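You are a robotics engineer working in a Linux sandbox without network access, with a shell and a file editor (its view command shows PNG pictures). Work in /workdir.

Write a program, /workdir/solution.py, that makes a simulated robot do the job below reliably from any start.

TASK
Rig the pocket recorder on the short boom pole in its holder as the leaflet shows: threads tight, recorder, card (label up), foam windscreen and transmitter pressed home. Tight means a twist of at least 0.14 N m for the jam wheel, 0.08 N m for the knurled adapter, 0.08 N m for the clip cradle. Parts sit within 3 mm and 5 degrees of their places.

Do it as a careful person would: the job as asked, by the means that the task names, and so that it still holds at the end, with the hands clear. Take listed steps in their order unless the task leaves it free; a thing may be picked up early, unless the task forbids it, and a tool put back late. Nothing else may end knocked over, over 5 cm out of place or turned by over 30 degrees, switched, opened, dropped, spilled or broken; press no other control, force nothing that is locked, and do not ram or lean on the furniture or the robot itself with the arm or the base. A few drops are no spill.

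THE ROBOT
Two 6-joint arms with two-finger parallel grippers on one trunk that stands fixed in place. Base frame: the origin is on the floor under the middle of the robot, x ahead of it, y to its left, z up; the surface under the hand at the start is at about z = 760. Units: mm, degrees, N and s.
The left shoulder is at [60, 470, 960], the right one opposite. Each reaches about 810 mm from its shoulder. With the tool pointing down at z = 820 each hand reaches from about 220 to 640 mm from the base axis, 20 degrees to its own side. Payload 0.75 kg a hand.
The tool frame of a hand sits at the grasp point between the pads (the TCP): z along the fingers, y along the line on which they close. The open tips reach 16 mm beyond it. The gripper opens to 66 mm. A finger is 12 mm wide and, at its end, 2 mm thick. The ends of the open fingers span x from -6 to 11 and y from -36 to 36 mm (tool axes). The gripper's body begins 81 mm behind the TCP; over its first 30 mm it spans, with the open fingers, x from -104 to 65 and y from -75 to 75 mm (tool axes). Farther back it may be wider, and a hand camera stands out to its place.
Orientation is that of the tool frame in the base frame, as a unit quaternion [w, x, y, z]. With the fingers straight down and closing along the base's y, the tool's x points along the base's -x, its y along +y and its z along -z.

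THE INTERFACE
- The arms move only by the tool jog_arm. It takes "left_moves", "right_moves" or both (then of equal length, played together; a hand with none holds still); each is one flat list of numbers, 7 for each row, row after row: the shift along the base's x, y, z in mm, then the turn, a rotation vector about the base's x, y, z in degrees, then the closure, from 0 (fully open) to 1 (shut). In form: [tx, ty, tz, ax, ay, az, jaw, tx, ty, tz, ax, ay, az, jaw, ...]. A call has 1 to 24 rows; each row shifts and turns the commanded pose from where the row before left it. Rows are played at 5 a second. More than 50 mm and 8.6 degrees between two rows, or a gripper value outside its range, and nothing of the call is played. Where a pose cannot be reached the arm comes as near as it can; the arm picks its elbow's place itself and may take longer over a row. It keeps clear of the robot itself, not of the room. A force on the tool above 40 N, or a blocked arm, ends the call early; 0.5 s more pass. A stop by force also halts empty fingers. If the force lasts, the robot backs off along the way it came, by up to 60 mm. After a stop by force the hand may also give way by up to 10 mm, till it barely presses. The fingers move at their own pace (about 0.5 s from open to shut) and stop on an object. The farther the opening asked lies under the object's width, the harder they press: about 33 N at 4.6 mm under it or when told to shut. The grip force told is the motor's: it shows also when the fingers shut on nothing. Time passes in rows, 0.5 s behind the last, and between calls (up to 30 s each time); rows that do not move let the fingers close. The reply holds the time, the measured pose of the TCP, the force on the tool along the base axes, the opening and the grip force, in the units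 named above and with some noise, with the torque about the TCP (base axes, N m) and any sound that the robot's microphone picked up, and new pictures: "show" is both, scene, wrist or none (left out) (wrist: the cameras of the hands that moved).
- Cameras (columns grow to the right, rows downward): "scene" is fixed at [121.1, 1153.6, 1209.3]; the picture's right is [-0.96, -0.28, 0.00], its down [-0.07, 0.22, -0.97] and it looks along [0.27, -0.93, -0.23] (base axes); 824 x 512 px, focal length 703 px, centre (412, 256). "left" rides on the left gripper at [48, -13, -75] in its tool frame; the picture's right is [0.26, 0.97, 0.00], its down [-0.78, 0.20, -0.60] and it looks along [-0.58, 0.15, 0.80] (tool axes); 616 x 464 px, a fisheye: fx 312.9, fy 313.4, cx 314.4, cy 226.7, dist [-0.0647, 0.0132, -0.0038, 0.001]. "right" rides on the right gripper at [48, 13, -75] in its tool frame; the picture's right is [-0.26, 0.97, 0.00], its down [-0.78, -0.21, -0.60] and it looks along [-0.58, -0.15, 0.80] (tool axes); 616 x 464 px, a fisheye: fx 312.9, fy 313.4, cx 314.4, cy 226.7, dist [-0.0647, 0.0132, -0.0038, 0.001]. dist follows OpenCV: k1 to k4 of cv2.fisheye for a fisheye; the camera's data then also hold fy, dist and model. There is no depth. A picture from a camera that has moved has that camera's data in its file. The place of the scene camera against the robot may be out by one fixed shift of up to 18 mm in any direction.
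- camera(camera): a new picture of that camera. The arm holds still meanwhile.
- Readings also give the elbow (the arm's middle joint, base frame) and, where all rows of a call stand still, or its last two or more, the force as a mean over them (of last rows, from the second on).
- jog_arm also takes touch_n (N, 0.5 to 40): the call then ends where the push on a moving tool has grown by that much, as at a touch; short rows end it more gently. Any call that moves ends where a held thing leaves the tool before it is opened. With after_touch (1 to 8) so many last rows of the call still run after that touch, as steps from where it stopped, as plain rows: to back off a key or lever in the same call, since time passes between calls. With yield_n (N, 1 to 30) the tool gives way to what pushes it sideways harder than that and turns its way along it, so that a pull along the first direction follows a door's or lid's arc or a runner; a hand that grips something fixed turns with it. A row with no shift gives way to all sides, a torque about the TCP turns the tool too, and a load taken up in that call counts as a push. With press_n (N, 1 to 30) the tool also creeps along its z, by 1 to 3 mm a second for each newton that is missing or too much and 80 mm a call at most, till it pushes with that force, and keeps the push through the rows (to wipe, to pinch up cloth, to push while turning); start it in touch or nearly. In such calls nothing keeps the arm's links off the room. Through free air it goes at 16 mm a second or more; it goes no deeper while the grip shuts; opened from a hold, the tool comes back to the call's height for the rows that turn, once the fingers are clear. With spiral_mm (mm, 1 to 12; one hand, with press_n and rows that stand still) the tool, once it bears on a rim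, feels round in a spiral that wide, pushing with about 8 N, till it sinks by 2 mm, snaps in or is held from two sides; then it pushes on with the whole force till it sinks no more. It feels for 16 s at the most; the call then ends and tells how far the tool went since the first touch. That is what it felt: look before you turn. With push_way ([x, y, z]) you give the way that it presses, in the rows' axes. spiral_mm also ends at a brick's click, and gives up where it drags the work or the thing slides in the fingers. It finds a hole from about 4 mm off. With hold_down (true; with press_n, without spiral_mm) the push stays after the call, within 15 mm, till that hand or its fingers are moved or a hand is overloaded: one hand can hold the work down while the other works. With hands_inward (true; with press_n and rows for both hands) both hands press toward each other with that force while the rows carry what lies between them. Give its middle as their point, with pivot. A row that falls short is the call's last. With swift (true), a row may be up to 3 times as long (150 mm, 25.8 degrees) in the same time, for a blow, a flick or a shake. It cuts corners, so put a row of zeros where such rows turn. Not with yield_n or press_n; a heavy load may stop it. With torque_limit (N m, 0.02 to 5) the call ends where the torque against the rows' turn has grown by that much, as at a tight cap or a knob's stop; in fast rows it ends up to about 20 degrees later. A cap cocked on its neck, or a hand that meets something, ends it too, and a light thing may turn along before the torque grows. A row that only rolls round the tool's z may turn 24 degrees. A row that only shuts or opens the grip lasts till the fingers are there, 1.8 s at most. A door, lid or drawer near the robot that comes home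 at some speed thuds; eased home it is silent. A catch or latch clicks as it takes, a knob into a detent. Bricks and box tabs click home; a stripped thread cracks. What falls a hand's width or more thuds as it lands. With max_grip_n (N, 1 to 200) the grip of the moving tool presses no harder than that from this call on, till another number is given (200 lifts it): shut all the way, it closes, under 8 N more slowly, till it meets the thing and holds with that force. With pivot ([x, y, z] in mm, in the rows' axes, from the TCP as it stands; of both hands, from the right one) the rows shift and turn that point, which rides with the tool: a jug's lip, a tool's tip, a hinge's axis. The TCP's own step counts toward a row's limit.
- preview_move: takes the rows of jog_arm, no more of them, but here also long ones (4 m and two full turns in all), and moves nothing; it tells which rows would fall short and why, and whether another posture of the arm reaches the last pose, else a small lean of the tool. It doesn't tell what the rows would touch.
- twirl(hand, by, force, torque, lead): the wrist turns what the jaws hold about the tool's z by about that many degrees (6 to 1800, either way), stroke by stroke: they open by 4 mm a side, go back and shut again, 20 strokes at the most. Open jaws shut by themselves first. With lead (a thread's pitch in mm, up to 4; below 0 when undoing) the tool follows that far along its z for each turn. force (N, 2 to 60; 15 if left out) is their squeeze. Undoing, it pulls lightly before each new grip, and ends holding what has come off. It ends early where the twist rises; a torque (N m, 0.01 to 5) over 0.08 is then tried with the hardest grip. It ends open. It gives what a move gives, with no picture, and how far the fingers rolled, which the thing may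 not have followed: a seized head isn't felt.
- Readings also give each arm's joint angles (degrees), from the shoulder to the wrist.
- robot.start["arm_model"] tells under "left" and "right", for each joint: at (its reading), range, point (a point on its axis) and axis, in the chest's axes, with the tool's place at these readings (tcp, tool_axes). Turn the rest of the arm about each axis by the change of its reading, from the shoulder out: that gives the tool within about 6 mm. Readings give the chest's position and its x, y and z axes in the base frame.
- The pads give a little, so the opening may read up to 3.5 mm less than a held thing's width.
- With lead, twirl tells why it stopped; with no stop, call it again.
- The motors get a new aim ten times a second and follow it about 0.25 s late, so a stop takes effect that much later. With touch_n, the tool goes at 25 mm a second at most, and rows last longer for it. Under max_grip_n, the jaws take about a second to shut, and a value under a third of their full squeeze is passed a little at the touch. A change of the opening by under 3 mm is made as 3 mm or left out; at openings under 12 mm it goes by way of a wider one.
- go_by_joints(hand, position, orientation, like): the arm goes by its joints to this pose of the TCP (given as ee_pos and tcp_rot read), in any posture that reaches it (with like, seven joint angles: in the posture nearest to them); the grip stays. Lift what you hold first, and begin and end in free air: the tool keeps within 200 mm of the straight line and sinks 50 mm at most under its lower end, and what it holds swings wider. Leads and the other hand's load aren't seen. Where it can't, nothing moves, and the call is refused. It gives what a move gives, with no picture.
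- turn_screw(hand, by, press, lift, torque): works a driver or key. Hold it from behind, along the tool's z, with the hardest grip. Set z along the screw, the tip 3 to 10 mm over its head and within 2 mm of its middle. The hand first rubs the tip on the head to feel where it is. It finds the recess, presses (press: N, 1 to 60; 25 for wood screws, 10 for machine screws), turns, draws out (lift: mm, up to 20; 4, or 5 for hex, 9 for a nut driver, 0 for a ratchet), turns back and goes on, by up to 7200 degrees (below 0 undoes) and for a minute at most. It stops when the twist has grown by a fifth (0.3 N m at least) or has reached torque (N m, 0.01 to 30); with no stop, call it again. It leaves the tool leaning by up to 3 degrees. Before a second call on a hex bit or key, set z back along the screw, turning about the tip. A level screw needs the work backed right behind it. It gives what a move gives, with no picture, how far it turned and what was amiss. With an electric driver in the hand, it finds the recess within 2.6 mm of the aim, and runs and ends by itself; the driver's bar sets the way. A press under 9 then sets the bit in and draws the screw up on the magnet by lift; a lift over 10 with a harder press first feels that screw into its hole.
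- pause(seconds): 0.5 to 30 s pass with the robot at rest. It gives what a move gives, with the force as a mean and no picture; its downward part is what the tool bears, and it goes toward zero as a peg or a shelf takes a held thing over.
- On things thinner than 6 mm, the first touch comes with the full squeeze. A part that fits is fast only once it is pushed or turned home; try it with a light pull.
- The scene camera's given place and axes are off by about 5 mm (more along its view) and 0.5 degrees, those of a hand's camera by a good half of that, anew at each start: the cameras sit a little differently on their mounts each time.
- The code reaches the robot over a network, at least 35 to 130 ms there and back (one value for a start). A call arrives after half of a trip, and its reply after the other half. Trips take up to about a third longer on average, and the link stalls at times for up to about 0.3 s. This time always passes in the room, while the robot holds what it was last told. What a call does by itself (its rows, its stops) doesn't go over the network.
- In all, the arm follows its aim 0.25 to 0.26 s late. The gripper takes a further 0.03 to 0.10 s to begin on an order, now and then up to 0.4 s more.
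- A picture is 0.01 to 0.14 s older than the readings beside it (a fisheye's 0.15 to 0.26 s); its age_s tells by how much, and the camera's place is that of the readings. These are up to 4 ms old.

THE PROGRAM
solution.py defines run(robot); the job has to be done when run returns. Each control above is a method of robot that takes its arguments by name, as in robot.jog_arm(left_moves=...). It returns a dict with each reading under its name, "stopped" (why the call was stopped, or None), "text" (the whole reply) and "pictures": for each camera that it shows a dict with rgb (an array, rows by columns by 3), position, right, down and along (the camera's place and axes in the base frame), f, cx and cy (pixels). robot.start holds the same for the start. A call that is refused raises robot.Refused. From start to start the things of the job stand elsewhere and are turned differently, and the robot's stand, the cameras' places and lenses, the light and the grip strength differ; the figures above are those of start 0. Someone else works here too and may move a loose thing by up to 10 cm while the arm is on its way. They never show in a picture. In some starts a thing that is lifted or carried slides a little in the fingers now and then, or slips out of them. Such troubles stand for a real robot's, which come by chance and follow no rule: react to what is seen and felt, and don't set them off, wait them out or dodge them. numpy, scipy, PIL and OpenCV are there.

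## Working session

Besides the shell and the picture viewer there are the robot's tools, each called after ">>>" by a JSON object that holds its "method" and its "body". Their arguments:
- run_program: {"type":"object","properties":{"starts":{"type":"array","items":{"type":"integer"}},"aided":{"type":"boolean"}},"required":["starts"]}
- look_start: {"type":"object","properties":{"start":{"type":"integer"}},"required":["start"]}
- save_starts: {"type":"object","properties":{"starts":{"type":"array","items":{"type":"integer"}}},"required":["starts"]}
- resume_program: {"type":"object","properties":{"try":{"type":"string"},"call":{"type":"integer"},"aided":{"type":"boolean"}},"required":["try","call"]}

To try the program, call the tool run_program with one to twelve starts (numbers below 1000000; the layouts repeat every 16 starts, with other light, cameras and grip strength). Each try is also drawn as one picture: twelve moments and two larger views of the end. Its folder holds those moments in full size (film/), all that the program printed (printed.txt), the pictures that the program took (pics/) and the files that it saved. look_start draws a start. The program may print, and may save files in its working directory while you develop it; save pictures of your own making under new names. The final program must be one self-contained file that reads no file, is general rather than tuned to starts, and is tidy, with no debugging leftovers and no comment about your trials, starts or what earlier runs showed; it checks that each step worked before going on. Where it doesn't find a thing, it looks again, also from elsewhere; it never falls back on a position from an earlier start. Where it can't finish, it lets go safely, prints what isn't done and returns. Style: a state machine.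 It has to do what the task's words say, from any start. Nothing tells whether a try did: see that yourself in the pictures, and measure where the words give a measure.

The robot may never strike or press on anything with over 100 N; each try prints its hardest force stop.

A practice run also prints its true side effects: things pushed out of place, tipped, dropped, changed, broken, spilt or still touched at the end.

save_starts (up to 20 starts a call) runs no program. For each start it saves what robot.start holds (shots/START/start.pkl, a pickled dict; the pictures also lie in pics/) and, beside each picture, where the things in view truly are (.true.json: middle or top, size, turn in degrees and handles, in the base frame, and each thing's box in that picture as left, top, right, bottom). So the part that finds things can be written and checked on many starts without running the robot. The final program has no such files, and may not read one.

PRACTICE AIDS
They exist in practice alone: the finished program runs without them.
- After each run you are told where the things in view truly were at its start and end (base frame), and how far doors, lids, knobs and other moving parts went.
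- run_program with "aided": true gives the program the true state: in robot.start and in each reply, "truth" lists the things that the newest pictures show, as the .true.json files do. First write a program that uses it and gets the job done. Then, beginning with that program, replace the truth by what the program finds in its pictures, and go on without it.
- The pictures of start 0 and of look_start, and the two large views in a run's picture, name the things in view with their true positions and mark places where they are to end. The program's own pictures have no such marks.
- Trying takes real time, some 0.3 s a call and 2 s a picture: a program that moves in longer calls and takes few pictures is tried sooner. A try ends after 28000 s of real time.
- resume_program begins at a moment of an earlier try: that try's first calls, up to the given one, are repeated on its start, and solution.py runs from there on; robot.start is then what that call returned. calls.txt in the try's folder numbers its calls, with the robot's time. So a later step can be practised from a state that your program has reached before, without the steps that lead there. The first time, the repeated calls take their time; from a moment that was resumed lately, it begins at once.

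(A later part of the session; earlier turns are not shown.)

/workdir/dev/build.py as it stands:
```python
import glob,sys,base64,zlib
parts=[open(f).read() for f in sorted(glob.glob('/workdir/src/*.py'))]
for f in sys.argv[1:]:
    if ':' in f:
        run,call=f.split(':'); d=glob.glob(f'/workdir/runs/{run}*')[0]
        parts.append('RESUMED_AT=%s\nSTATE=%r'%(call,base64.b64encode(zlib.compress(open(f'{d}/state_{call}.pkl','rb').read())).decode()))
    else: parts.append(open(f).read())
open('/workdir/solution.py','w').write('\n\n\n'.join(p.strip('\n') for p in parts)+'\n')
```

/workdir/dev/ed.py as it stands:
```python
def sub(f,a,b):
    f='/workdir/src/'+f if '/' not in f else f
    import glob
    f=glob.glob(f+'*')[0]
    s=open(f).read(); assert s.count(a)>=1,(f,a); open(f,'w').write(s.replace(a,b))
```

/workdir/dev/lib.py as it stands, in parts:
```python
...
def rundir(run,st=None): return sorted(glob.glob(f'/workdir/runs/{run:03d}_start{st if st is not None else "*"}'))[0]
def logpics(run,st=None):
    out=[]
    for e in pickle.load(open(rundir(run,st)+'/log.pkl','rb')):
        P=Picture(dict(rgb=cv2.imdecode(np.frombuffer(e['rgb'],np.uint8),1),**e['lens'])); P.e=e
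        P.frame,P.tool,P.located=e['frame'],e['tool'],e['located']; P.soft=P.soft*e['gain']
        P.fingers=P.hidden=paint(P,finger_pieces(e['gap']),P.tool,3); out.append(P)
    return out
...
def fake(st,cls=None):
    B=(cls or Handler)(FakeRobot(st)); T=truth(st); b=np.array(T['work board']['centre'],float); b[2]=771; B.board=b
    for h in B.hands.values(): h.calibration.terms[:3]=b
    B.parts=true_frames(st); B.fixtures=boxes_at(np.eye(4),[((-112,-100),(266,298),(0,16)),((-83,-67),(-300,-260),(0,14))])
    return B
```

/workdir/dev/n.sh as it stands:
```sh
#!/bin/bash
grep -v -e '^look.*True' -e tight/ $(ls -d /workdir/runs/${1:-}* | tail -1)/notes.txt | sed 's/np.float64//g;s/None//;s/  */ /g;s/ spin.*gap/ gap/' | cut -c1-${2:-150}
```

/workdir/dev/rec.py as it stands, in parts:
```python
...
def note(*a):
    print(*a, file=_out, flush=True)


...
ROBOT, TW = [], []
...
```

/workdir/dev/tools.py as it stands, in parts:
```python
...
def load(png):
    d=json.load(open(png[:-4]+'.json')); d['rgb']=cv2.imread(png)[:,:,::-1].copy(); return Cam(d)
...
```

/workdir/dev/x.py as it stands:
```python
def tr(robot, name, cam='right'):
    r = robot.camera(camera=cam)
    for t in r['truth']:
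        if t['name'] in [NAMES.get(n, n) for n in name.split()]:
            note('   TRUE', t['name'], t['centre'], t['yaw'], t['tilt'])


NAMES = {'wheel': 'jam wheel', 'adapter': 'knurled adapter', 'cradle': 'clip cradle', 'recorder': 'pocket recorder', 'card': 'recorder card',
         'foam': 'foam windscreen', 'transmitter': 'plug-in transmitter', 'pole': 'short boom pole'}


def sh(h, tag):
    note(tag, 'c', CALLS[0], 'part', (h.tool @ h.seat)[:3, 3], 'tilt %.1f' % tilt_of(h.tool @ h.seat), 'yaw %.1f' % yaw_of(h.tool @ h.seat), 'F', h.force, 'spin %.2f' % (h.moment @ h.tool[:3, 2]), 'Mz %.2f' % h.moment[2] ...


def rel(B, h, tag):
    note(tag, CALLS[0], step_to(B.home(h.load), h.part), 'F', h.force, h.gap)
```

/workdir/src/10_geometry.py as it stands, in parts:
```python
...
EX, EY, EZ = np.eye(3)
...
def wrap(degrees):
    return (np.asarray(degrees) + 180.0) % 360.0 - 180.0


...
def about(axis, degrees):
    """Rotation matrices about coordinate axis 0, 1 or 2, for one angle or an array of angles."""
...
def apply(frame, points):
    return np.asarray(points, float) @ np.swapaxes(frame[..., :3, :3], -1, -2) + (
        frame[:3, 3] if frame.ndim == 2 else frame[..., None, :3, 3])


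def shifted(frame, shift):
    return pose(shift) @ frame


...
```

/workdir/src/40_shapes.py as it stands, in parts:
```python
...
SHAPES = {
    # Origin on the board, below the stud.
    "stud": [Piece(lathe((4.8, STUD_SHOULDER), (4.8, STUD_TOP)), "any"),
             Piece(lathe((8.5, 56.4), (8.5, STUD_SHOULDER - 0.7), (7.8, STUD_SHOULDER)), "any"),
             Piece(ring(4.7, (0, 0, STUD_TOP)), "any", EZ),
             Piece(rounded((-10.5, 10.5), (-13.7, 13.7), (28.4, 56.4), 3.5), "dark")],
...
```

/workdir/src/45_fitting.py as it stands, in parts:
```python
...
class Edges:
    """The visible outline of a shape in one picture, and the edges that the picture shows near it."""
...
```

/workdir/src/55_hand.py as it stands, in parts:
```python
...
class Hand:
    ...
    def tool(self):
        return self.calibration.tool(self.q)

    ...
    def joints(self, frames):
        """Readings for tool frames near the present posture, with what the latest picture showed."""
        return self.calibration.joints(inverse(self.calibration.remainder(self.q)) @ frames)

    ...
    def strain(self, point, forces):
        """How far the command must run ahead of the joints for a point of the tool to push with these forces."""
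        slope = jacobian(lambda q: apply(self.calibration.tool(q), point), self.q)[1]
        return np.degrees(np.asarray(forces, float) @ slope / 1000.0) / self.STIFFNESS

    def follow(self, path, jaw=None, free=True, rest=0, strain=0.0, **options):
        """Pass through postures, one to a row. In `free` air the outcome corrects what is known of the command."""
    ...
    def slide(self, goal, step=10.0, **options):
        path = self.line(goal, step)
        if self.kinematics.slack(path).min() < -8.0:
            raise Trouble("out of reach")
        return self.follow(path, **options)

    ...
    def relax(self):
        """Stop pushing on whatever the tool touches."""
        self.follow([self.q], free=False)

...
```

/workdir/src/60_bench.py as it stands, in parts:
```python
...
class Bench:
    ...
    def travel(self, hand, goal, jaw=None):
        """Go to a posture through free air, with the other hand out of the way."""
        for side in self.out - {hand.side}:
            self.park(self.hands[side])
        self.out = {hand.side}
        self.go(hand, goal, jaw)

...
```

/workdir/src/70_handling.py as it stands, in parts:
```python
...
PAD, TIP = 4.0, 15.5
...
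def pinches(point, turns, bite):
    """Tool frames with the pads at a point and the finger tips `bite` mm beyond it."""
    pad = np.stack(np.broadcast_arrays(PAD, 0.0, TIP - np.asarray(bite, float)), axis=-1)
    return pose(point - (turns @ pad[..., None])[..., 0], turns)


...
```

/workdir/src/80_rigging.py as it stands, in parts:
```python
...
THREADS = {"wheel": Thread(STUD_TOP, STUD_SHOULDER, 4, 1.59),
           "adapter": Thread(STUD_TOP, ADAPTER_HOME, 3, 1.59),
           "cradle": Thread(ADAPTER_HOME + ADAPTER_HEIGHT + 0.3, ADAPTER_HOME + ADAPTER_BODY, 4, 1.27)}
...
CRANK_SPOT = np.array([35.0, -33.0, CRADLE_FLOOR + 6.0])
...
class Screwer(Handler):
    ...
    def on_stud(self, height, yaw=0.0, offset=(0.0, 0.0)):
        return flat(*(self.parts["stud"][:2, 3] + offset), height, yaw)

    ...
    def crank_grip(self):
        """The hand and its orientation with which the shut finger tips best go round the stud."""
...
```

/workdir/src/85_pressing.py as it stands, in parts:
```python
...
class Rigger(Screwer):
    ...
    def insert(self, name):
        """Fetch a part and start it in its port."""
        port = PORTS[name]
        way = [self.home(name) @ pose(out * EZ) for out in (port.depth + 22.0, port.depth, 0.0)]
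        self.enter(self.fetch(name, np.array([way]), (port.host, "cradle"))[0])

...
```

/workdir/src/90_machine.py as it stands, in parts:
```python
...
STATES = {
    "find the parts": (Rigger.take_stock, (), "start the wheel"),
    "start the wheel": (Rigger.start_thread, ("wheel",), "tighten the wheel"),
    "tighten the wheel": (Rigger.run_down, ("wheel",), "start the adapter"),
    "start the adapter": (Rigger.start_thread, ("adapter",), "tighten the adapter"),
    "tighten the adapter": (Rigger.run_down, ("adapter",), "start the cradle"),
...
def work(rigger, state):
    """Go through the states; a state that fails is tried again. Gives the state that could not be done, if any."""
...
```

>>> {"method": "resume_program", "body": {"try": "029_start10", "call": 437, "aided": true}}

```text
start 10: the program ran to its end; ended at 869 s after 73 calls; force stops 0; side effects: none; picture: runs/030_start10/film.png
truly, at the start (base frame, mm): jam wheel middle [312.0, -226.0, 776.0], turned -165.0 degrees; knurled adapter middle [267.0, -158.0, 780.0], turned 52.0 degrees; clip cradle middle [338.0, 187.0, 791.0], turned 3.0 degrees; pocket recorder middle [373.0, -333.0, 786.0], turned -9.0 degrees; recorder card middle [288.0, -430.0, 789.0], turned -90.0 degrees; foam windscreen middle [438.0, -450.0, 792.0], turned -90.0 degrees; plug-in transmitter middle [275.0, -310.0, 779.0], turned -90.0 degrees; short boom pole middle [438.0, 8.0, 821.0], turned -180.0 degrees; work board middle [363.0, -150.0, 773.0], turned -90.0 degrees; fur windscreen middle [565.0, -225.0, 812.0], turned 11.0 degrees; leaflet middle [625.0, 139.0, 893.0], turned -89.0 degrees; level rocker middle [639.0, -258.0, 837.0], turned to -0.0 degrees (shut 0.0, open 8.0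)
truly, at the end (base frame, mm): jam wheel middle [438.0, -150.0, 861.0], turned -164.0 degrees; knurled adapter middle [438.0, -150.0, 878.0], turned 168.0 degrees; clip cradle middle [561.0, -121.0, 776.0], turned 124.0 degrees; pocket recorder middle [373.0, -333.0, 786.0], turned -9.0 degrees; recorder card middle [288.0, -430.0, 789.0], turned -90.0 degrees; foam windscreen middle [438.0, -450.0, 792.0], turned -90.0 degrees; plug-in transmitter middle [275.0, -310.0, 779.0], turned -90.0 degrees; rail clamp middle [570.0, -680.0, 798.0], slid to -0.0 (shut -35.0, open 135.0); red wing screw middle [570.0, -737.0, 796.0], turned to 0.0 degrees (shut 0.0, open 120.0); clapperboard middle [609.0, 525.0, 770.0], turned -82.0 degrees
truly, parts that move: level rocker turns from 0 (shut) to 8 (open) degrees: -0 at the start, -0 to -0 on the way, -0 at the end; lock wheel turns from 0 (shut) to 180 (open) degrees: 0 at the start, 0 to 0 on the way, 0 at the end; card flap turns from 0 (shut) to 140 (open) degrees: 0.9 at the start, 0.9 to 0.9 on the way, 0.9 at the end; record key slides from 0 (shut) to 1 (open) mm: -0 at the start, -0 to -0 on the way, -0 at the end; play key slides from 0 (shut) to 1 (open) mm: -0 at the start, -0 to -0 on the way, -0 at the end; stop key slides from 0 (shut) to 1 (open) mm: -0 at the start, -0 to -0 on the way, -0 at the end; rail clamp slides from -35 (shut) to 135 (open) mm: -0 at the start, -0 to -0 on the way, -0 at the end; cable tie strap turns from 0 (shut) to 80 (open) degrees: -0 at the start, -0 to -0 on the way, -0 at the end
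tighten the cradle: the cradle was not seen on the stud
tighten the cradle: the cradle was not seen on the stud
tighten the cradle: the cradle was not seen on the stud
tighten the cradle: the right arm was stopped: None
stuck tighten the cradle
```

```bash
cd /workdir/dev; ./n.sh "" 130 | grep -v -e '^inspect' -e ^refit | head -200
```

```text
CHECKPOINT 438 tighten the cradle t=712
height cradle [ 73.5 1.2 117.1] 114.8 0.1
height cradle [ 74.5 -1.9 118.2] 119.9 0.1
TROUBLE 451 tighten the cradle the cradle was not seen on the stud
 TRUE clip cradle [561.0, -121.0, 776.0] 124.0 162
CHECKPOINT 456 tighten the cradle t=750
height cradle [ 72.5 -4. 119.8] 118.4 0.14
height cradle [ 72.4 -1.1 118.8] 121.1 0.11
TROUBLE 469 tighten the cradle the cradle was not seen on the stud
 TRUE clip cradle [561.0, -121.0, 776.0] 124.0 162
CHECKPOINT 474 tighten the cradle t=791
height cradle [ 77.2 -2.3 116.8] 122.7 0.13
height cradle [ 76.8 0. 118.9] 119.4 0.12
TROUBLE 488 tighten the cradle the cradle was not seen on the stud
 TRUE clip cradle [561.0, -121.0, 776.0] 124.0 162
CHECKPOINT 493 tighten the cradle t=832
height cradle [ 76.1 -0. 117.8] 118.7 0.13
 call 504 jog_arm ['right hand out of reach, approached as far as the arm can: row 3 (row 3: joint 5 at its end (1 is at the shoul
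TROUBLE 504 tighten the cradle the right arm was stopped: 
 call 507 jog_arm ['right hand out of reach, approached as far as the arm can: row 3 (row 3: joint 5 at its end (1 is at the shoul
```

```bash
cd /workdir/dev; cat > t19.py <<'EOF'
from lib import *
P=logpics(30); Q=logpics(29)
print([(i,p.e['call']) for i,p in enumerate(P)][:5],[(i,p.e['call']) for i,p in enumerate(Q)][33:38])
ims=[Q[34].rgb,P[0].rgb,P[1].rgb]
cv2.imwrite('/tmp/a.png',np.hstack(ims)[...,::-1])
R=pickle.load(open(rundir(30)+'/reads.pkl','rb'))
for r in R[:6]: print(r['call'],r['q'],r['force'],r['gap'])
EOF
python t19.py; sed -n 430,446p ../runs/030*/calls.txt; head -12 ../runs/030*/notes.txt | cut -c1-200
```

```text
[(0, 441), (1, 444), (2, 448), (3, 451), (4, 459)] [(33, 429), (34, 433), (35, 440), (36, 443), (37, 447)]
439 [ 17.08  25.29  85.66  46.72  73.9  -45.17] [-7.  -2.2 -0.9] 66.1
440 [ 17.09  25.3   85.61  46.72  73.9  -45.18] [-7.2 -1.7  1. ] 66.1
442 [ 23.72  51.72  33.35  36.1  112.34 -93.98] [-11.4  -5.   -2.7] 66.1
443 [ 23.73  51.73  33.32  36.12 112.35 -93.98] [-11.9  -4.9  -1.4] 66.1
446 [ 68.56  30.29  85.2  -60.72  79.92   6.69] [-2.7 -6.5  0.1] 66.1
447 [ 68.54  30.33  85.12 -60.71  79.95   6.67] [-2.8 -6.1  0.1] 66.1
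430 706.4 s jog_arm
431 707.9 s jog_arm
432 708.9 s jog_arm
433 708.9 s camera
434 710.1 s jog_arm
435 711.1 s jog_arm
436 712.9 s jog_arm
437 713.0 s camera
438 713.1 s camera
439 716.4 s jog_arm
440 717.4 s jog_arm
441 717.5 s camera
442 721.1 s jog_arm
443 722.1 s jog_arm
444 722.2 s camera
445 731.1 s jog_arm
446 732.7 s jog_arm
CHECKPOINT 438 tighten the cradle t=712
look 0 call 441 right True [ 0.5  0.2  0.9  0.1  0.1 -0.1]
look 1 call 444 right True [0.9 1.  0.7 0.1 0.1 0.1]
height cradle [ 73.5   1.2 117.1] 114.8 0.1
look 2 call 448 right True [ 0.4  0.1 -0.1 -0.  -0.  -0. ]
look 3 call 451 right True [-1.1 -0.2  0.2 -0.1  0.1  0.1]
height cradle [ 74.5  -1.9 118.2] 119.9 0.1
TROUBLE 451 tighten the cradle the cradle was not seen on the stud
   TRUE clip cradle [561.0, -121.0, 776.0] 124.0 162
CHECKPOINT 456 tighten the cradle t=750
look 4 call 459 right True [ 0.6  0.5 -0.4 -0.2 -0.  -0.2]
look 5 call 462 right True [ 1.1 -0.2  0.4  0.2  0.1 -0.1]
```

View /tmp/a.png

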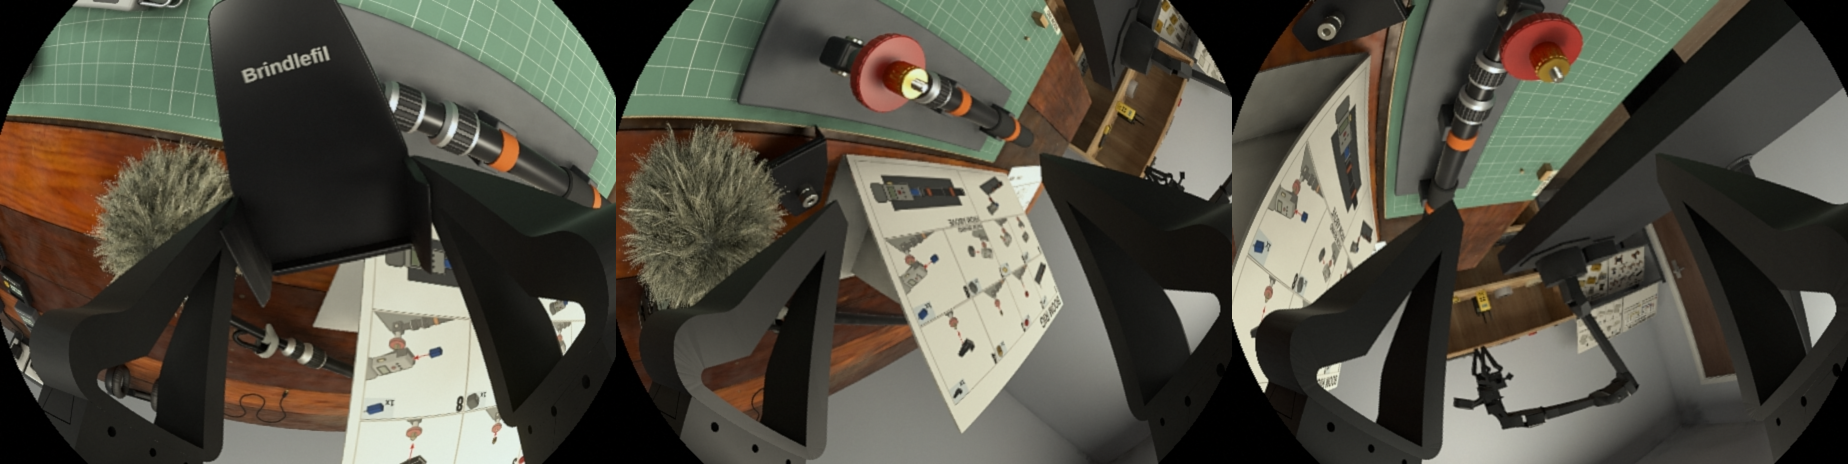

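```bash
cd /workdir/runs; ls 030*/pics | head -6; ls 029*/pics | wc -l; python - <<'EOF'
import cv2,glob,numpy as np
a=sorted(glob.glob('/workdir/runs/030*/pics/*.png'))[:4]; print(a)
ims=[cv2.resize(cv2.imread(f),(462,348)) for f in a]
cv2.imwrite('/tmp/a.png',np.hstack(ims))
EOF
diff <(cut -d' ' -f1-2 029*/calls.txt | head -437) <(cut -d' ' -f1-2 030*/calls.txt | head -437) | head -8
```

```text
492_right.json
492_right.png
493_right.json
493_right.png
496_right.json
496_right.png
126
['/workdir/runs/030_start10/pics/492_right.png', '/workdir/runs/030_start10/pics/493_right.png', '/workdir/runs/030_start10/pics/496_right.png', '/workdir/runs/030_start10/pics/499_right.png']
269,285c269,285
< 269 443.3
< 270 444.7
< 271 446.1
< 272 450.9
< 273 452.1
< 274 454.1
< 275 456.1
```

View /tmp/a.png

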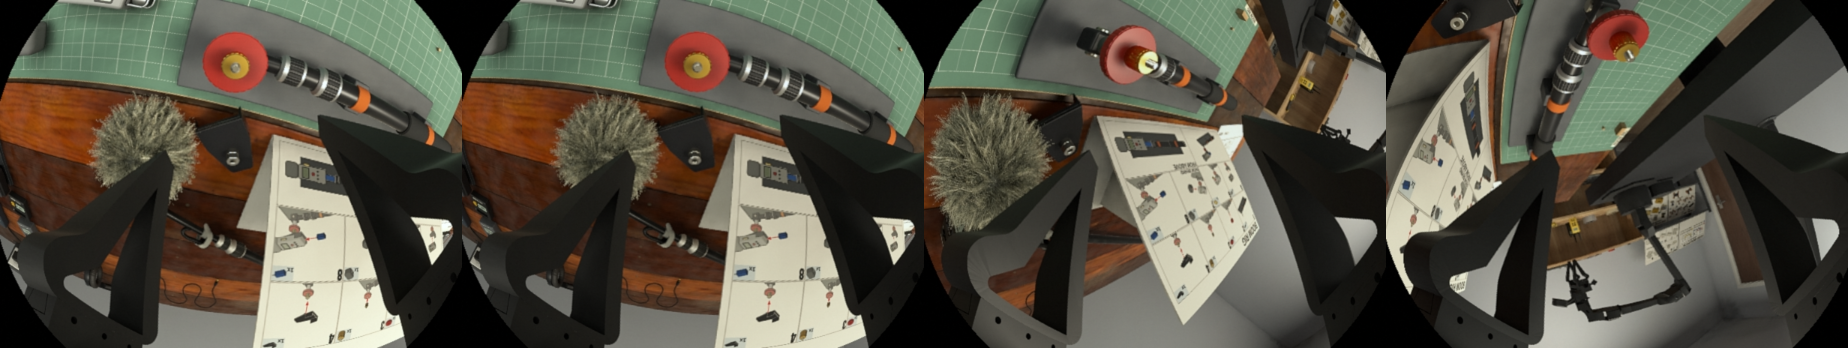

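```bash
cd /workdir/dev; python - <<'EOF'
from ed import sub
sub('60','''            q[3::2] = np.clip(q[3::2], -170.0, 170.0)
            return q
''','''            return np.clip(q, *(hand.kinematics.limits + (5.0, -5.0)).T)
''')
EOF
python - <<'EOF'
import sys; sys.path.insert(0,'/workdir/dev')
from lib import *
B=fake(10); print(B.hands['right'].kinematics.limits.T, B.hands['left'].kinematics.limits.T)
EOF
python build.py rec.py x.py
```

```text
[[-175. -104.    2. -175. -105. -175.]
 [ 175.   70.  178.  175.  126.  175.]] [[-175. -104.    2. -175. -105. -175.]
 [ 175.   70.  178.  175.  126.  175.]]
```

>>> {"method": "run_program", "body": {"starts": [10], "aided": true}}

```text
start 10: the program ran to its end; ended at 1223 s after 809 calls; force stops 0; side effects: bm card is still touched; picture: runs/031_start10/film.png
truly, at the start (base frame, mm): jam wheel middle [312.0, -226.0, 776.0], turned -165.0 degrees; knurled adapter middle [267.0, -158.0, 780.0], turned 52.0 degrees; clip cradle middle [338.0, 187.0, 791.0], turned 3.0 degrees; pocket recorder middle [373.0, -333.0, 786.0], turned -9.0 degrees; recorder card middle [288.0, -430.0, 789.0], turned -90.0 degrees; foam windscreen middle [438.0, -450.0, 792.0], turned -90.0 degrees; plug-in transmitter middle [275.0, -310.0, 779.0], turned -90.0 degrees; short boom pole middle [438.0, 8.0, 821.0], turned -180.0 degrees; work board middle [363.0, -150.0, 773.0], turned -90.0 degrees; fur windscreen middle [565.0, -225.0, 812.0], turned 11.0 degrees; leaflet middle [625.0, 139.0, 893.0], turned -89.0 degrees; level rocker middle [639.0, -258.0, 837.0], turned to -0.0 degrees (shut 0.0, open 8.0)
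truly, at the end (base frame, mm): jam wheel middle [446.0, -147.0, 861.0], turned -163.0 degrees; knurled adapter middle [446.0, -147.0, 878.0], turned 180.0 degrees; clip cradle middle [444.0, -146.0, 903.0], turned -120.0 degrees; pocket recorder middle [454.0, -152.0, 918.0], turned -121.0 degrees; recorder card middle [409.0, -189.0, 891.0], turned 70.0 degrees; foam windscreen middle [440.0, -449.0, 792.0], turned -90.0 degrees; plug-in transmitter middle [277.0, -309.0, 779.0], turned -90.0 degrees; work board middle [365.0, -149.0, 773.0], turned -90.0 degrees; fur windscreen middle [565.0, -225.0, 812.0], turned 11.0 degrees; short boom pole middle [444.0, 10.0, 821.0], turned -179.0 degrees; level rocker middle [639.0, -258.0, 837.0], turned to -0.0 degrees (shut 0.0, open 8.0); audio recorder middle [654.0, -258.0, 801.0], turned 11.0 degrees; card flap middle [666.0, -269.0, 836.0], turned to 0.9 degrees (shut 0.0, open 140.0); record key middle [661.0, -281.0, 821.0], slid to -0.0 (shut 0.0, open 1.0); lock wheel middle [671.0, -206.0, 800.0], turned to 0.0 degrees (shut 0.0, open 180.0); play key middle [661.0, -281.0, 801.0], slid to -0.0 (shut 0.0, open 1.0)
truly, parts that move: level rocker turns from 0 (shut) to 8 (open) degrees: -0 at the start, -0 to -0 on the way, -0 at the end; rail clamp slides from -35 (shut) to 135 (open) mm: -0 at the start, -0 to -0 on the way, -0 at the end; clapper stick turns from 0 (shut) to 45 (open) degrees: 0 at the start, 0 to 0 on the way, 0 at the end; big lock collar turns from 0 (shut) to 120 (open) degrees: 0 at the start, 0 to 0 on the way, 0 at the end; small lock collar turns from 0 (shut) to 120 (open) degrees: 0 at the start, 0 to 0 on the way, 0 at the end; cable tie strap turns from 0 (shut) to 80 (open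) degrees: -0 at the start, -0 to -0 on the way, -0 at the end; lock wheel turns from 0 (shut) to 180 (open) degrees: 0 at the start, 0 to 0 on the way, 0 at the end; record key slides from 0 (shut) to 1 (open) mm: -0 at the start, -0 to -0 on the way, -0 at the end
start the adapter: the adapter is no longer where it was
press the card home: no free way
press the card home: the card is no longer where it was
press the card home: the card is no longer where it was
press the card home: the card is no longer where it was
un
    rigger.park(rigger.hands[side])
    ~~~~~~~~~~~^^^^^^^^^^^^^^^^^^^^
  File "solution.py", line 1394, in park
    self.go(hand, hand.kinematics.backward(pose((330.0, 560.0 * outward, 1030.0), tool_turns(0.0, 0.0, 0.0))))
    ~~~~~~~^^^^^^^^^^^^^^^^^^^^^^^^^^^^^^^^^^^^^^^^^^^^^^^^^^^^^^^^^^^^^^^^^^^^^^^^^^^^^^^^^^^^^^^^^^^^^^^^^^^
  File "solution.py", line 1387, in go
    path = spaced(self.route(hand, goal, jaw), hand.kinematics, 40.0)
                  ~~~~~~~~~~^^^^^^^^^^^^^^^^^
  File "solution.py", line 1376, in route
    raise Trouble("no free way")
<run_path>.Trouble: no free way
```

```bash
cd /workdir/dev; ./n.sh "" 130 | grep -v -e '^inspect' -e ^refit | sed -n '/start the cradle/,$p' | head -200
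```

```text
CHECKPOINT 427 start the cradle t=690
stud [75.9 0.5 -0. ] 0.5
find cradle 35.0 (array([-26.4, 347.6, 2.9]), 3, 20, 0.61)
plan cradle left grip [ 0. -0.3 -0.9] [ 0. -0.9 0.3] relay (array([-58.4, 134.9, 3.5]), -59, 20)
take cradle [ 0.5 0.3 -0.4 0.3 0.2 0.3] [ 0.5 -0.7 2.3]
find cradle 35.0 (array([-57.6, 133.2, 2.4]), -58, 20, (0.63))
plan cradle right grip [ 0. 0. -1.] [-0. 1. 0.] direct 
take cradle [ 1.5 0.2 -0.4 0.1 -0.3 -0.2] [-0.6 2.6 -0.9]
over c 484 part [ 75.7 0.7 123.2] tilt 0.3 yaw -180.0 F [ 0.4 0. -0.8] gap 57.7
plunged c 487 part [ 75.7 1.1 118.3] tilt 0.4 yaw 179.4 F [-4.8 -3.5 3.2] gap 57.7
plunged c 490 part [ 75.9 -0. 117.4] tilt 1.4 yaw 179.5 F [-1.2 -0.8 4.9] gap 57.7
turned c 491 part [ 76.1 0.1 116.2] tilt 0.4 yaw 120.1 F [3.4 4.1 7. ] gap 57.7
pulled c 494 part [ 75. -0. 117.3] tilt 1.6 yaw 120.0 F [ 3.3 3.9 -12.3] gap 57.7
 TRUE clip cradle [441.0, -148.0, 907.0] 120.0 0
CHECKPOINT 498 tighten the cradle t=809
height cradle [ 76.4 1.9 116.5] 120.4 0.67
crank right lean 0 top 116.50472731703348
crank 613 -1252 0.3 2.0 [-35.1 25.4 142.5] [-16.6 -17.3 4.5]
crank 614 -1253 0.2 4.5 [-35.1 25.5 142.2] [-4.7 -3. 7.8]
crank 615 -1253 0.1 7.0 [-35. 25.6 142.3] [-10.4 -7.6 2.6]
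crank 616 -1253 0.2 9.5 [-34.8 25.7 142.3] [-16.6 -12.4 0.3]
crank 617 -1253 0.2 12.0 [-34.6 25.7 142.2] [-16.4 -7.8 1.2]
height cradle [ 76.2 1.4 112.7] 179.8 0.51
 TRUE clip cradle [439.0, -147.0, 902.0] 180.0 0
CHECKPOINT 627 set in the recorder t=973
find recorder 35.0 (array([ 10.2, -183.1, 0. ]), -9, 0, 0.74)
plan recorder right grip [ 0. 0. -1.] [-0. -1. -0.] direct 
take recorder [ 0.3 -0.3 0.7 0. -0. -0. ] [-1.3 -1. -2.4]
near 658 [ 0.5 -0.7 20.9 -0.1 -0.7 0. ] F [ 3.7 3.4 -1.6] 51.8
enter 0 0 659 [ 1.3 0.6 19.8 0.3 -0.8 0.1] F [-1.4 -1.1 -0.8] 51.8
enter 0 0 660 [ 1.2 0.7 18.6 0.4 -1. 0.1] F [-3.8 -2.3 -0.6] 51.8
enter 0 0 661 [ 0.8 0.7 17.9 0.4 -0.9 0.1] F [-1.9 -2.3 -0.3] 51.8
enter 0 0 662 [ 0.5 0.5 17.7 0.4 -0.8 0.1] F [-0.5 -0.9 -0.6] 51.8
enter 1.5 0 663 [ 0.8 0.8 17.6 0.5 -0.9 0. ] F [-2. -2.9 -1.7] 51.8
enter 3 0 664 [ 0.8 0.8 17.6 0.5 -0.9 0. ] F [-2.4 -1.7 -1.3] 51.8
enter 3 1 665 [ 0.7 1.1 17.2 0.4 -1. -0.2] F [3.7 2.8 0.6] 51.8
enter 4 2 666 [ 0.1 3.2 15.1 0.7 -1.2 -0.6] F [-2.5 -3.5 -1.1] 51.8
 TRUE pocket recorder [438.0, -160.0, 931.0] 179.0 2
CHECKPOINT 669 press the recorder home t=1033
press 1 670 [-0.1 2.7 7.8 0.5 -0.4 -0.2] F [ 8.6 6.7 -1.8] 51.8
press 1 671 [ 0.1 0.9 3.7 -0. -0.2 -0.3] F [6.4 3.9 0.7] 51.8
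press 1 672 [-0.3 0.8 2.9 -0.2 0.1 -0. ] F [2.8 1.7 8.7] 51.8
press 1 673 [-0.4 0.7 2.9 -0.1 0.2 -0.1] F [-1.3 -1.5 7.3] 51.8
press 3.8 674 [-0.5 0.6 2.9 -0.1 0.2 -0.1] F [-3.1 -1.9 7.9] 51.8
press 6.6 675 [-0.5 0.4 2.7 -0.3 0.1 -0.2] F [-0.6 -0.3 12.2] 51.8
press 9.4 676 [-0.5 0.7 2.1 -0.1 0.1 -0.2] F [-2.3 -2.5 14.8] 51.8
 call 677 jog_arm ['heard: snap']
press 12.2 677 [-1. 0.9 1.5 0.2 -0.2 -0.2] F [-3.3 -2.9 17.3] 51.8
fit recorder [-0.6 1. 1.4 0.3 0.4 -0.4] 0.64
 TRUE pocket recorder [439.0, -158.0, 918.0] 180.0 0
CHECKPOINT 687 set in the card t=1059
find card 35.0 (array([ -76.8, -282. , 2.8]), 89, 3, 0.57)
front 0.6386554621848739
plan card right grip [ 0. 0. -1.] [-1. 0. -0.] direct 
take card [ 0.1 -0.8 0.4 -0.3 -0.2 0. ] [1.4 2. 2.8]
sight [-0. 0.3 1. 0. -0. 0. ] 0.57 0.25
sight [ 0. 0. -0.6 -0. 0. -0. ] 0.0 0.0
near 722 [ 0.2 0.1 28. 1.3 4.4 -0. ] F [ 0.4 -0.2 -0.4] 1.0
enter 0 0 723 [ 0.3 0.1 28. 1.3 4.4 -0. ] F [-0.3 0.6 0.2] 1.0
enter 0 0 724 [ 0.3 0.2 28. 1.3 4.4 -0.1] F [0.4 0.3 0.1] 1.0
enter 0 0 725 [ 0.4 0.2 27.9 1.3 4.4 -0.1] F [-0.4 -0.1 0.6] 1.0
enter 0 0 726 [ 0.4 0.2 27.9 1.3 4.4 -0.1] F [ 0.2 -2.5 1. ] 1.0
enter 1.5 0 727 [ 1.4 -0.1 27. 1.3 4.1 -0.1] F [-0.7 -1.7 0.8] 1.0
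enter 3 0 728 [ 3.3 -0. 24. 1.2 3.9 -0. ] F [ 0.2 1.6 -0.2] 1.0
enter 3 1 729 [ 1.3 -0.2 23.2 1.3 4.5 -0.5] F [-4.1 -0.5 2.1] 1.0
enter 4 2 730 [ 3.7 -0.2 20.2 1.3 4.3 -0. ] F [-1.8 -0.2 0.4] 1.0
 TRUE recorder card [401.0, -189.0, 919.0] 89.0 90
CHECKPOINT 733 press the card home t=1126
press 1 734 [ 2.8 -0.1 16.3 0.2 -0.3 -0.2] F [-4.2 -6. 4.5] 1.0
press 1 735 [ 2.2 -0.1 12.5 0. -0.1 -0.1] F [-5.1 -5.2 3.9] 1.0
press 1 736 [ 1.1 0.1 9.4 0. 0.1 -0.2] F [-4.7 -4.6 3.8] 1.0
press 1 737 [ 2.5 -0. 6.6 0.1 -0.3 -0.1] F [-7.4 -6.5 4.5] 1.0
press 1 738 [ 4.4 -0.1 2.1 0.4 -0.6 0.1] F [-5.2 -5.8 4.4] 1.0
press 1 739 [ 6.3 0.1 -3. 0.2 -1. -0.1] F [-3.3 -3.8 0.3] 1.0
press 1 740 [ 7.6 -0.3 -7.8 0. -1. 0.1] F [-4.9 -6.3 1.8] 1.0
press 1 741 [ 8.8 -0.3 -13. 0.4 -1.5 0.2] F [-3.5 -8.5 4.9] 1.0
press 1 742 [ 9.6 -0.3 -18.6 0. -1.8 -0. ] F [-3.6 -6.1 -1.4] 1.0
press 1 743 [ 9.3 0.2 -23.2 0.2 -1.3 0.2] F [-3. -9.1 4.1] 1.0
press 1 744 [ 8.7 -0.1 -26.7 0.2 -1.3 -0.1] F [-3.5 -7.3 4.4] 1.0
press 1 745 [ 8.1 -0.3 -28.8 0.4 -1.1 0.1] F [-6.2 -8.7 5.8] 1.0
press 1 746 [ 8. -0.5 -29.2 0.3 -1.2 0.1] F [-11.2 -8.6 2.5] 1.0
press 2.2 747 [ 8. -0.4 -29.3 0.1 -1.2 0.4] F [-13.4 -12.3 3.8] 1.0
press 3.4 748 [ 7.9 -0.5 -29.5 0.1 -1.2 0.3] F [-14.1 -9.7 2.8] 1.0
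press 4.6 749 [ 9. -0.3 -33.8 0.2 -1.3 0.1] F [-7. -7.7 3.7] 1.0
press 4.6 750 [ 9.3 -0.4 -35.4 0.3 -1.5 0.2] F [-15.4 -12.5 7.3] 1.0
press 4.6 751 [ 9.2 -0.5 -35.7 0.2 -1.5 0.3] F [-15.3 -10.9 2.9] 1.0
press 5.8 752 [ 9.2 -0.6 -35.9 0.1 -1.5 0.4] F [-16. -11. 3.] 1.0
press 7 753 [ 9.1 -0.2 -36.5 0.1 -1.5 0.2] F [-19.6 -12.7 6. ] 1.0
press 8.2 754 [ 9. -0. -36.8 0.2 -1.5 0.2] F [-22.2 -16. 8.4] 1.0
press 9.4 755 [ 8.9 -0.2 -38.3 -0.1 -1.6 0.2] F [-19.6 -13.9 3.3] 1.0
press 9.4 756 [ 8.8 0.1 -38.4 0.2 -1.6 -0.1] F [-21. -13.6 9. ] 1.0
press 10.6 757 [ 8.7 0.6 -39.7 0.1 -1.7 0.3] F [-21.2 -13.2 5.9] 1.0
press 10.6 758 [ 8.6 0.5 -41.2 0.2 -1.5 -0.1] F [-22.1 -11.8 8.5] 1.0
press 10.6 759 [ 8.5 0.5 -41.4 0.2 -1.5 -0. ] F [-19.4 -10. 6.3] 1.0
press 11.8 760 [ 8.3 1.1 -42.5 0.3 -1.5 0.2] F [-21.4 -12.9 8. ] 1.0
press 11.8 761 [ 8.4 1.1 -43.8 0.3 -1.5 -0. ] F [-22.2 -12.6 8.1] 1.0
press 11.8 762 [ 8.2 1.7 -46.1 0.6 -1.2 0.1] F [-20.7 -11.2 9.2] 1.0
press 11.8 763 [ 7.8 1.3 -48. 0.5 -0.9 0. ] F [-20.3 -11.3 8.5] 1.0
press 11.8 764 [ 7.9 1.7 -50.6 0.4 -1.2 -0. ] F [-20.7 -12.2 8.5] 1.0
press 11.8 765 [ 8.1 2.1 -51.9 0.4 -1.3 0. ] F [-20.4 -11.7 7.1] 1.0
press 11.8 766 [ 7.9 2.7 -54.7 0.7 -1.3 0. ] F [-21.2 -10.8 10.5] 1.0
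press 11.8 767 [ 7.8 2.8 -56.2 0.6 -1.3 -0.4] F [-21.9 -12. 9.1] 1.0
press 11.8 768 [ 7.7 3.4 -58.3 0.7 -1.5 -0.2] F [-22.2 -12.8 9.5] 1.0
press 11.8 769 [ 7.7 3.5 -61. 0.6 -1.3 -0.2] F [-19.4 -11.1 9.5] 1.0
press 11.8 770 [ 7.6 4.1 -63. 0.8 -1.3 -0.3] F [-20.9 -11.3 9. ] 1.0
press 11.8 771 [ 7.7 4.8 -68.2 0.5 -1.5 -0.4] F [-20.4 -12.1 9.4] 1.4
press 11.8 772 [ 7.3 5.1 -72.7 0.6 -1.2 -0.3] F [-20. -10.3 9. ] 1.8
press 11.8 773 [ 7.2 5.3 -78.8 0.9 -1. -0.3] F [-17.2 -8.8 7.3] 2.1
press 11.8 774 [ 7.1 5.8 -84.7 0.5 -1.1 -0.6] F [-17.2 -8.4 6.9] 2.4
press 11.8 775 [ 7.1 5.8 -88.6 0.5 -1.3 -0.8] F [-17.9 -9.4 8.4] 2.4
press 11.8 776 [ 6.9 5.8 -95.1 0.9 -0.9 -0.7] F [-17.3 -7.3 7.9] 2.8
press 11.8 777 [ 7. 5.4 -101.8 1. -1.1 -0.9] F [-15.8 -8.4 7.9] 3.1
press 11.8 778 [ 7. 4.5 -107.7 0.7 -0.9 -0.9] F [-14.6 -8.2 6.8] 3.5
TROUBLE 781 press the card home no free way
 TRUE recorder card [412.0, -183.0, 892.0] 62.0 95
CHECKPOINT 786 press the card home t=1199
look 91 call 789 right False [-0. -0.1 -0.1 -0. 0. 0. ]
TROUBLE 789 press the card home the card is no longer where it was
 TRUE recorder card [409.0, -187.0, 893.0] 70.0 98
CHECKPOINT 794 press the card home t=1207
look 92 call 797 right False [ 0.1 0.1 -0.1 -0. -0. 0. ]
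TROUBLE 797 press the card home the card is no longer where it was
 TRUE recorder card [408.0, -185.0, 891.0] 70.0 98
CHECKPOINT 802 press the card home t=1215
look 93 call 805 right False [0.1 0.1 0.1 0. 0. 0. ]
TROUBLE 805 press the card home the card is no longer where it was
Traceback (most recent call last):
 File "solution.py", line 2240, in run
 experiment(Counted(robot))
 ~~~~~~~~~~^^^^^^^^^^^^^^^^
 File "solution.py", line 2219, in experiment
 _run(robot)
 ~~~~^^^^^^^
 File "solution.py", line 2153, in run
 rigger.park(rigger.hands[side])
 ~~~~~~~~~~~^^^^^^^^^^^^^^^^^^^^
 File "solution.py", line 1394, in park
 self.go(hand, hand.kinematics.backward(pose((330.0, 560.0 * outward, 1030.0), tool_turns(0.0, 0.0, 0.0))))
 ~~~~~~~^^^^^^^^^^^^^^^^^^^^^^^^^^^^^^^^^^^^^^^^^^^^^^^^^^^^^^^^^^^^^^^^^^^^^^^^^^^^^^^^^^^^^^^^^^^^^^^^^^^
 File "solution.py", line 1387, in go
 path = spaced(self.route(hand, goal, jaw), hand.kinematics, 40.0)
 ~~~~~~~~~~^^^^^^^^^^^^^^^^^
 File "solution.py", line 1376, in route
 raise Trouble("no free way")
<run_path>.Trouble: no free way
```

```bash
cd /workdir/dev; ./n.sh "" 130 | grep -v -e '^inspect' -e ^refit | sed -n '/start the adapter/,/start the cradle/p' | cut -c1-110; cat > t19.py <<'EOF'
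from lib import *
P=logpics(31)
c=[p for p in P if 700<p.e['call']<734]; print([p.e['call'] for p in c])
S=pickle.load(open(rundir(31)+'/state_687.pkl','rb')); rec=S['parts']['recorder']
ims=[]
for p in c[-3:]:
    im=p.rgb.copy()
    for pcs,F in ((SHAPES['card'],p.tool@p.e['seat']),(SHAPES['recorder'],rec)):
        e=Edges(p,pcs,F,2)
        for u in e.pixels: im[int(round(u[1])),int(round(u[0]))]=(0,255,255)
    ims.append(cv2.resize(im[60:360,180:480],None,fx=2,fy=2,interpolation=cv2.INTER_CUBIC))
cv2.imwrite('/tmp/a.png',np.hstack(ims)[...,::-1])
EOF
python t19.py
```

```text
CHECKPOINT 233 start the adapter t=385
stud [75.5 0.1 0.2] 0.78
find adapter 35.0 (array([-102.9, 2.2, 9.1]), 45, 91, 0.71)
plan adapter right grip [ 0. -0.7 -0.7] [ 0. -0.7 0.7] direct 
TROUBLE 249 start the adapter the adapter is no longer where it was
 TRUE knurled adapter [280.0, -208.0, 780.0] 104.0 90
CHECKPOINT 254 start the adapter t=419
stud [75.7 0.3 -0.2] 0.76
find adapter 35.0 
find adapter 200.0 (array([-95. , -61.2, 9.2]), 105, 91, 0.76)
find adapter 35.0 (array([-94.9, -61.3, 9.1]), 105, 90, 0.75)
plan adapter right grip [ 0. -0.9 -0.5] [ 0. -0.5 0.9] direct 
take adapter [-1. -0.1 0.4 0. -0.2 -0.2] [3.1 1.6 7.1]
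over c 297 part [ 75.7 -0.1 105.2] tilt 0.8 yaw 104.9 F [-0.4 -0.7 -0.1] gap 17.1
plunged c 300 part [75.9 0.6 99.2] tilt 0.4 yaw 105.4 F [-1.3 -0.9 2. ] gap 17.1
plunged c 303 part [75.7 0.5 99.4] tilt 0.4 yaw 105.2 F [ 1.4 1. -4.3] gap 17.1
turned c 304 part [75. 0.5 99.2] tilt 0.4 yaw 45.1 F [-4.6 -8. 0.2] gap 17.1
pulled c 307 part [75.6 -0. 99.5] tilt 1.0 yaw 45.0 F [ 1.8 -2.2 -10.9] gap 17.1
 TRUE knurled adapter [438.0, -150.0, 882.0] 121.0 0
CHECKPOINT 311 tighten the adapter t=506
height adapter [75.9 0.7 99.6] 46.1 0.39
sweep adapter right 20 lean 0
friction [0.05 0.05 0.04 0.04 0.07 0.06]
stroke 335 870 [ 5 6 -1 2] 16.8 
stroke 344 720 [1 4 1 3] 17.1 
stroke 354 570 [4 5 2 4] 16.4 
stroke 364 420 [ 4 2 -2 5] 16.8 
stroke 374 270 [5 3 8 3] 17.1 
stroke 384 120 [1 4 2 1 2] 16.8 
stroke 417 -30 [ 1 2 2 5 5 7 3 3 4 -4 -2 1 6 -1 4 11 11 16 29 23] 17.1 
height adapter [76.5 0.5 94.7] -1.2 0.4
 TRUE knurled adapter [438.0, -150.0, 878.0] 177.0 0
CHECKPOINT 427 start the cradle t=690
[708, 712, 715, 718, 732]
```

View /tmp/a.png

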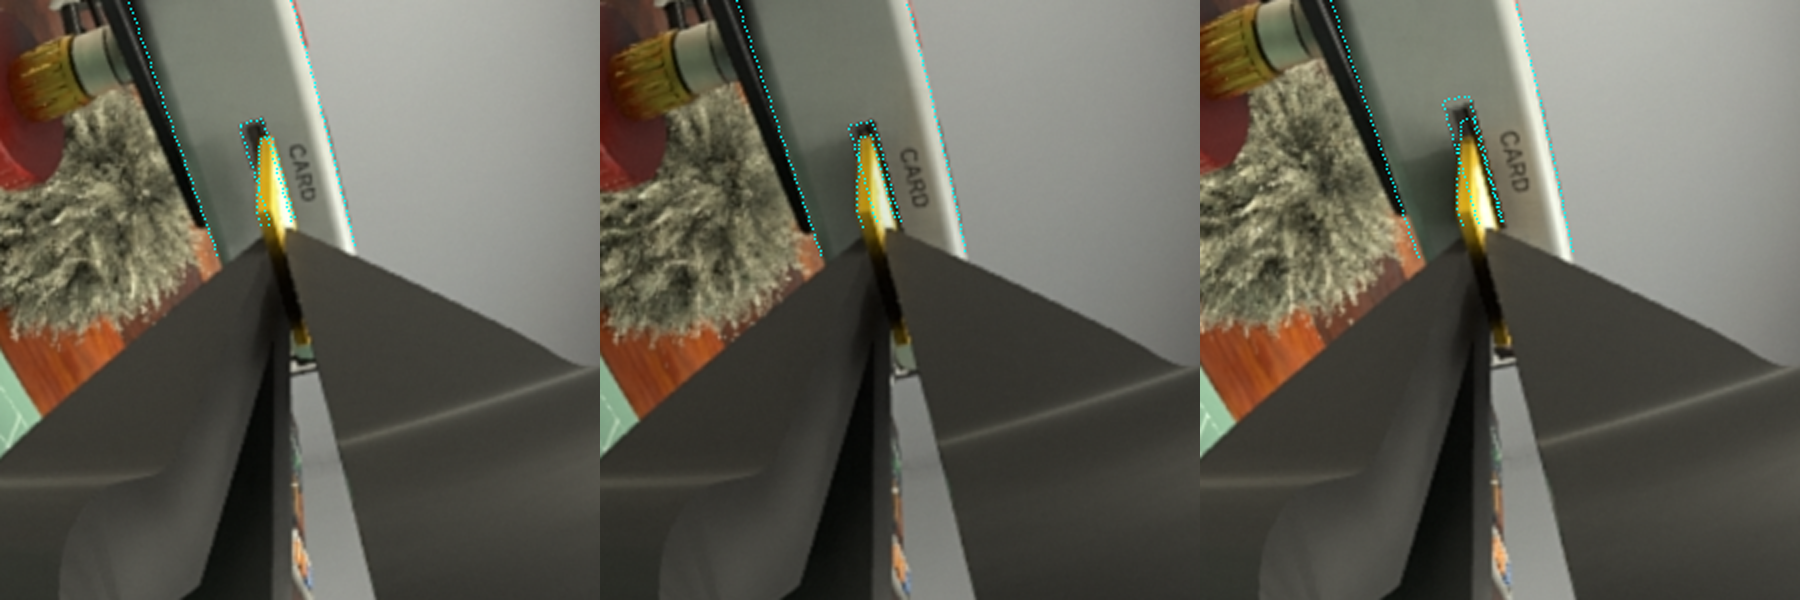

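```bash
cd /workdir/dev; cat > e18.py <<'EOF'
def experiment(robot):
    ROBOT.append(robot)
    B=Rigger(robot)
    a,b,_=STATES['tighten the cradle']; STATES['tighten the cradle']=(a,b,None)
    if work(B,'find the parts'): return
    h,R=B.crank_grip(); tip=np.array([PAD,0,TIP-3]); home=THREADS['cradle'].home; c=B.parts['stud'][:3,3]
    def ty(): return [t['yaw'] for t in robot.camera(camera=h.side)['truth'] if t['name']=='clip cradle'][0]
    def shove(sign,forces,tag):
        y0=ty(); spot=CRANK_SPOT*(sign,1,1)
        at=lambda y,up=0: pinches(apply(B.on_stud(home+up,y),spot),R,0.0)
        B.travel(h,h.calibration.joints(at(y0+sign*30,30)),0.0); h.slide(at(y0+sign*30),5)
        y=y0+sign*30; out=[]
        def now():
            here,there=(apply(t,tip)-c for t in (h.tool,at(y)))
            return y-math.degrees(np.angle(complex(*there[:2])/complex(*here[:2])))
        h.slide(at(y0+sign*16),3); y=now()
        for f in forces:
            h.follow(h.joints(np.array([at(y-sign*1.0)])),free=False,rest=2,strain=h.strain(tip,-sign*f*about(2,y)[:,0]))
            y=now(); t=ty(); out.append('%g:%.1f/%.0f/%.0f'%(f,wrap(y-180),wrap(t-180),h.force[0]))
            if sign<0 and wrap(t-180)>12: break
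        note(tag,' '.join(out))
        h.relax(); h.slide(at(y+sign*20),4); h.slide(shifted(h.tool,30*EZ))
    loosen=(1,1,1,1.5,1.5,2,2,2.5,3,3.5,4,5,6,7,8,10,12,14)
    shove(-1,loosen,'loosen after 12')
    shove(1,(2,2,2,3,3,3,4,4,4,5,5,6,6,8,10,12,15,18),'tighten 18')
    shove(-1,loosen,'loosen after 18')
    shove(1,(2,2,2,3,3,3,4,4,4,5,5,6,6),'tighten 6')
    shove(-1,loosen,'loosen after 6')
EOF
python build.py rec.py x.py e18.py
```

```text
(no output)
```

>>> {"method": "run_program", "body": {"starts": [13], "aided": true}}

```text
start 13: the program ran to its end; ended at 1277 s after 902 calls; force stops 0; side effects: none; picture: runs/032_start13/film.png
truly, at the start (base frame, mm): jam wheel middle [305.0, 82.0, 776.0], turned 114.0 degrees; knurled adapter middle [329.0, -155.0, 780.0], turned 38.0 degrees; clip cradle middle [299.0, 224.0, 791.0], turned 101.0 degrees; pocket recorder middle [384.0, -534.0, 786.0], turned -73.0 degrees; recorder card middle [288.0, -430.0, 789.0], turned -90.0 degrees; foam windscreen middle [438.0, -450.0, 792.0], turned -90.0 degrees; plug-in transmitter middle [275.0, -310.0, 779.0], turned -90.0 degrees; short boom pole middle [438.0, 7.0, 821.0], turned 180.0 degrees; work board middle [363.0, -150.0, 773.0], turned -90.0 degrees; leaflet middle [641.0, 124.0, 893.0], turned -88.0 degrees; fur windscreen middle [592.0, -241.0, 812.0], turned 12.0 degrees
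truly, at the end (base frame, mm): jam wheel middle [438.0, -150.0, 861.0], turned 149.0 degrees; knurled adapter middle [438.0, -150.0, 878.0], turned 112.0 degrees; clip cradle middle [436.0, -148.0, 903.0], turned -141.0 degrees; pocket recorder middle [384.0, -533.0, 786.0], turned -73.0 degrees; recorder card middle [288.0, -430.0, 789.0], turned -90.0 degrees; foam windscreen middle [438.0, -450.0, 792.0], turned -90.0 degrees; plug-in transmitter middle [275.0, -310.0, 779.0], turned -90.0 degrees; short boom pole middle [438.0, 8.0, 821.0], turned 180.0 degrees; work board middle [363.0, -150.0, 773.0], turned -90.0 degrees; fur windscreen middle [592.0, -241.0, 812.0], turned 12.0 degrees; level rocker middle [666.0, -272.0, 837.0], turned to -0.0 degrees (shut 0.0, open 8.0); lock wheel middle [697.0, -220.0, 800.0], turned to 0.0 degrees (shut 0.0, open 180.0); audio recorder middle [681.0, -271.0, 801.0], turned 12.0 degrees; card flap middle [694.0, -282.0, 836.0], turned to 0.9 degrees (shut 0.0, open 140.0); microphone cable middle [734.0, -164.0, 810.0]; cable tie strap middle [738.0, -135.0, 806.0], turned to -0.0 degrees (shut 0.0, open 80.0)
truly, parts that move: rail clamp slides from -35 (shut) to 135 (open) mm: -0 at the start, -0 to -0 on the way, -0 at the end; clapper stick turns from 0 (shut) to 45 (open) degrees: 0 at the start, 0 to 0 on the way, 0 at the end; big lock collar turns from 0 (shut) to 120 (open) degrees: 0 at the start, 0 to 0 on the way, 0 at the end; small lock collar turns from 0 (shut) to 120 (open) degrees: 0 at the start, 0 to 0 on the way, 0 at the end; cable tie strap turns from 0 (shut) to 80 (open) degrees: -0 at the start, -0 to -0 on the way, -0 at the end; level rocker turns from 0 (shut) to 8 (open) degrees: -0 at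 the start, -0 to -0 on the way, -0 at the end; lock wheel turns from 0 (shut) to 180 (open) degrees: 0 at the start, 0 to 0 on the way, 0 at the end; record key slides from 0 (shut) to 1 (open) mm: -0 at the start, -0 to -0 on the way, -0 at the end
tighten the cradle: the cradle is not down on its seat
```

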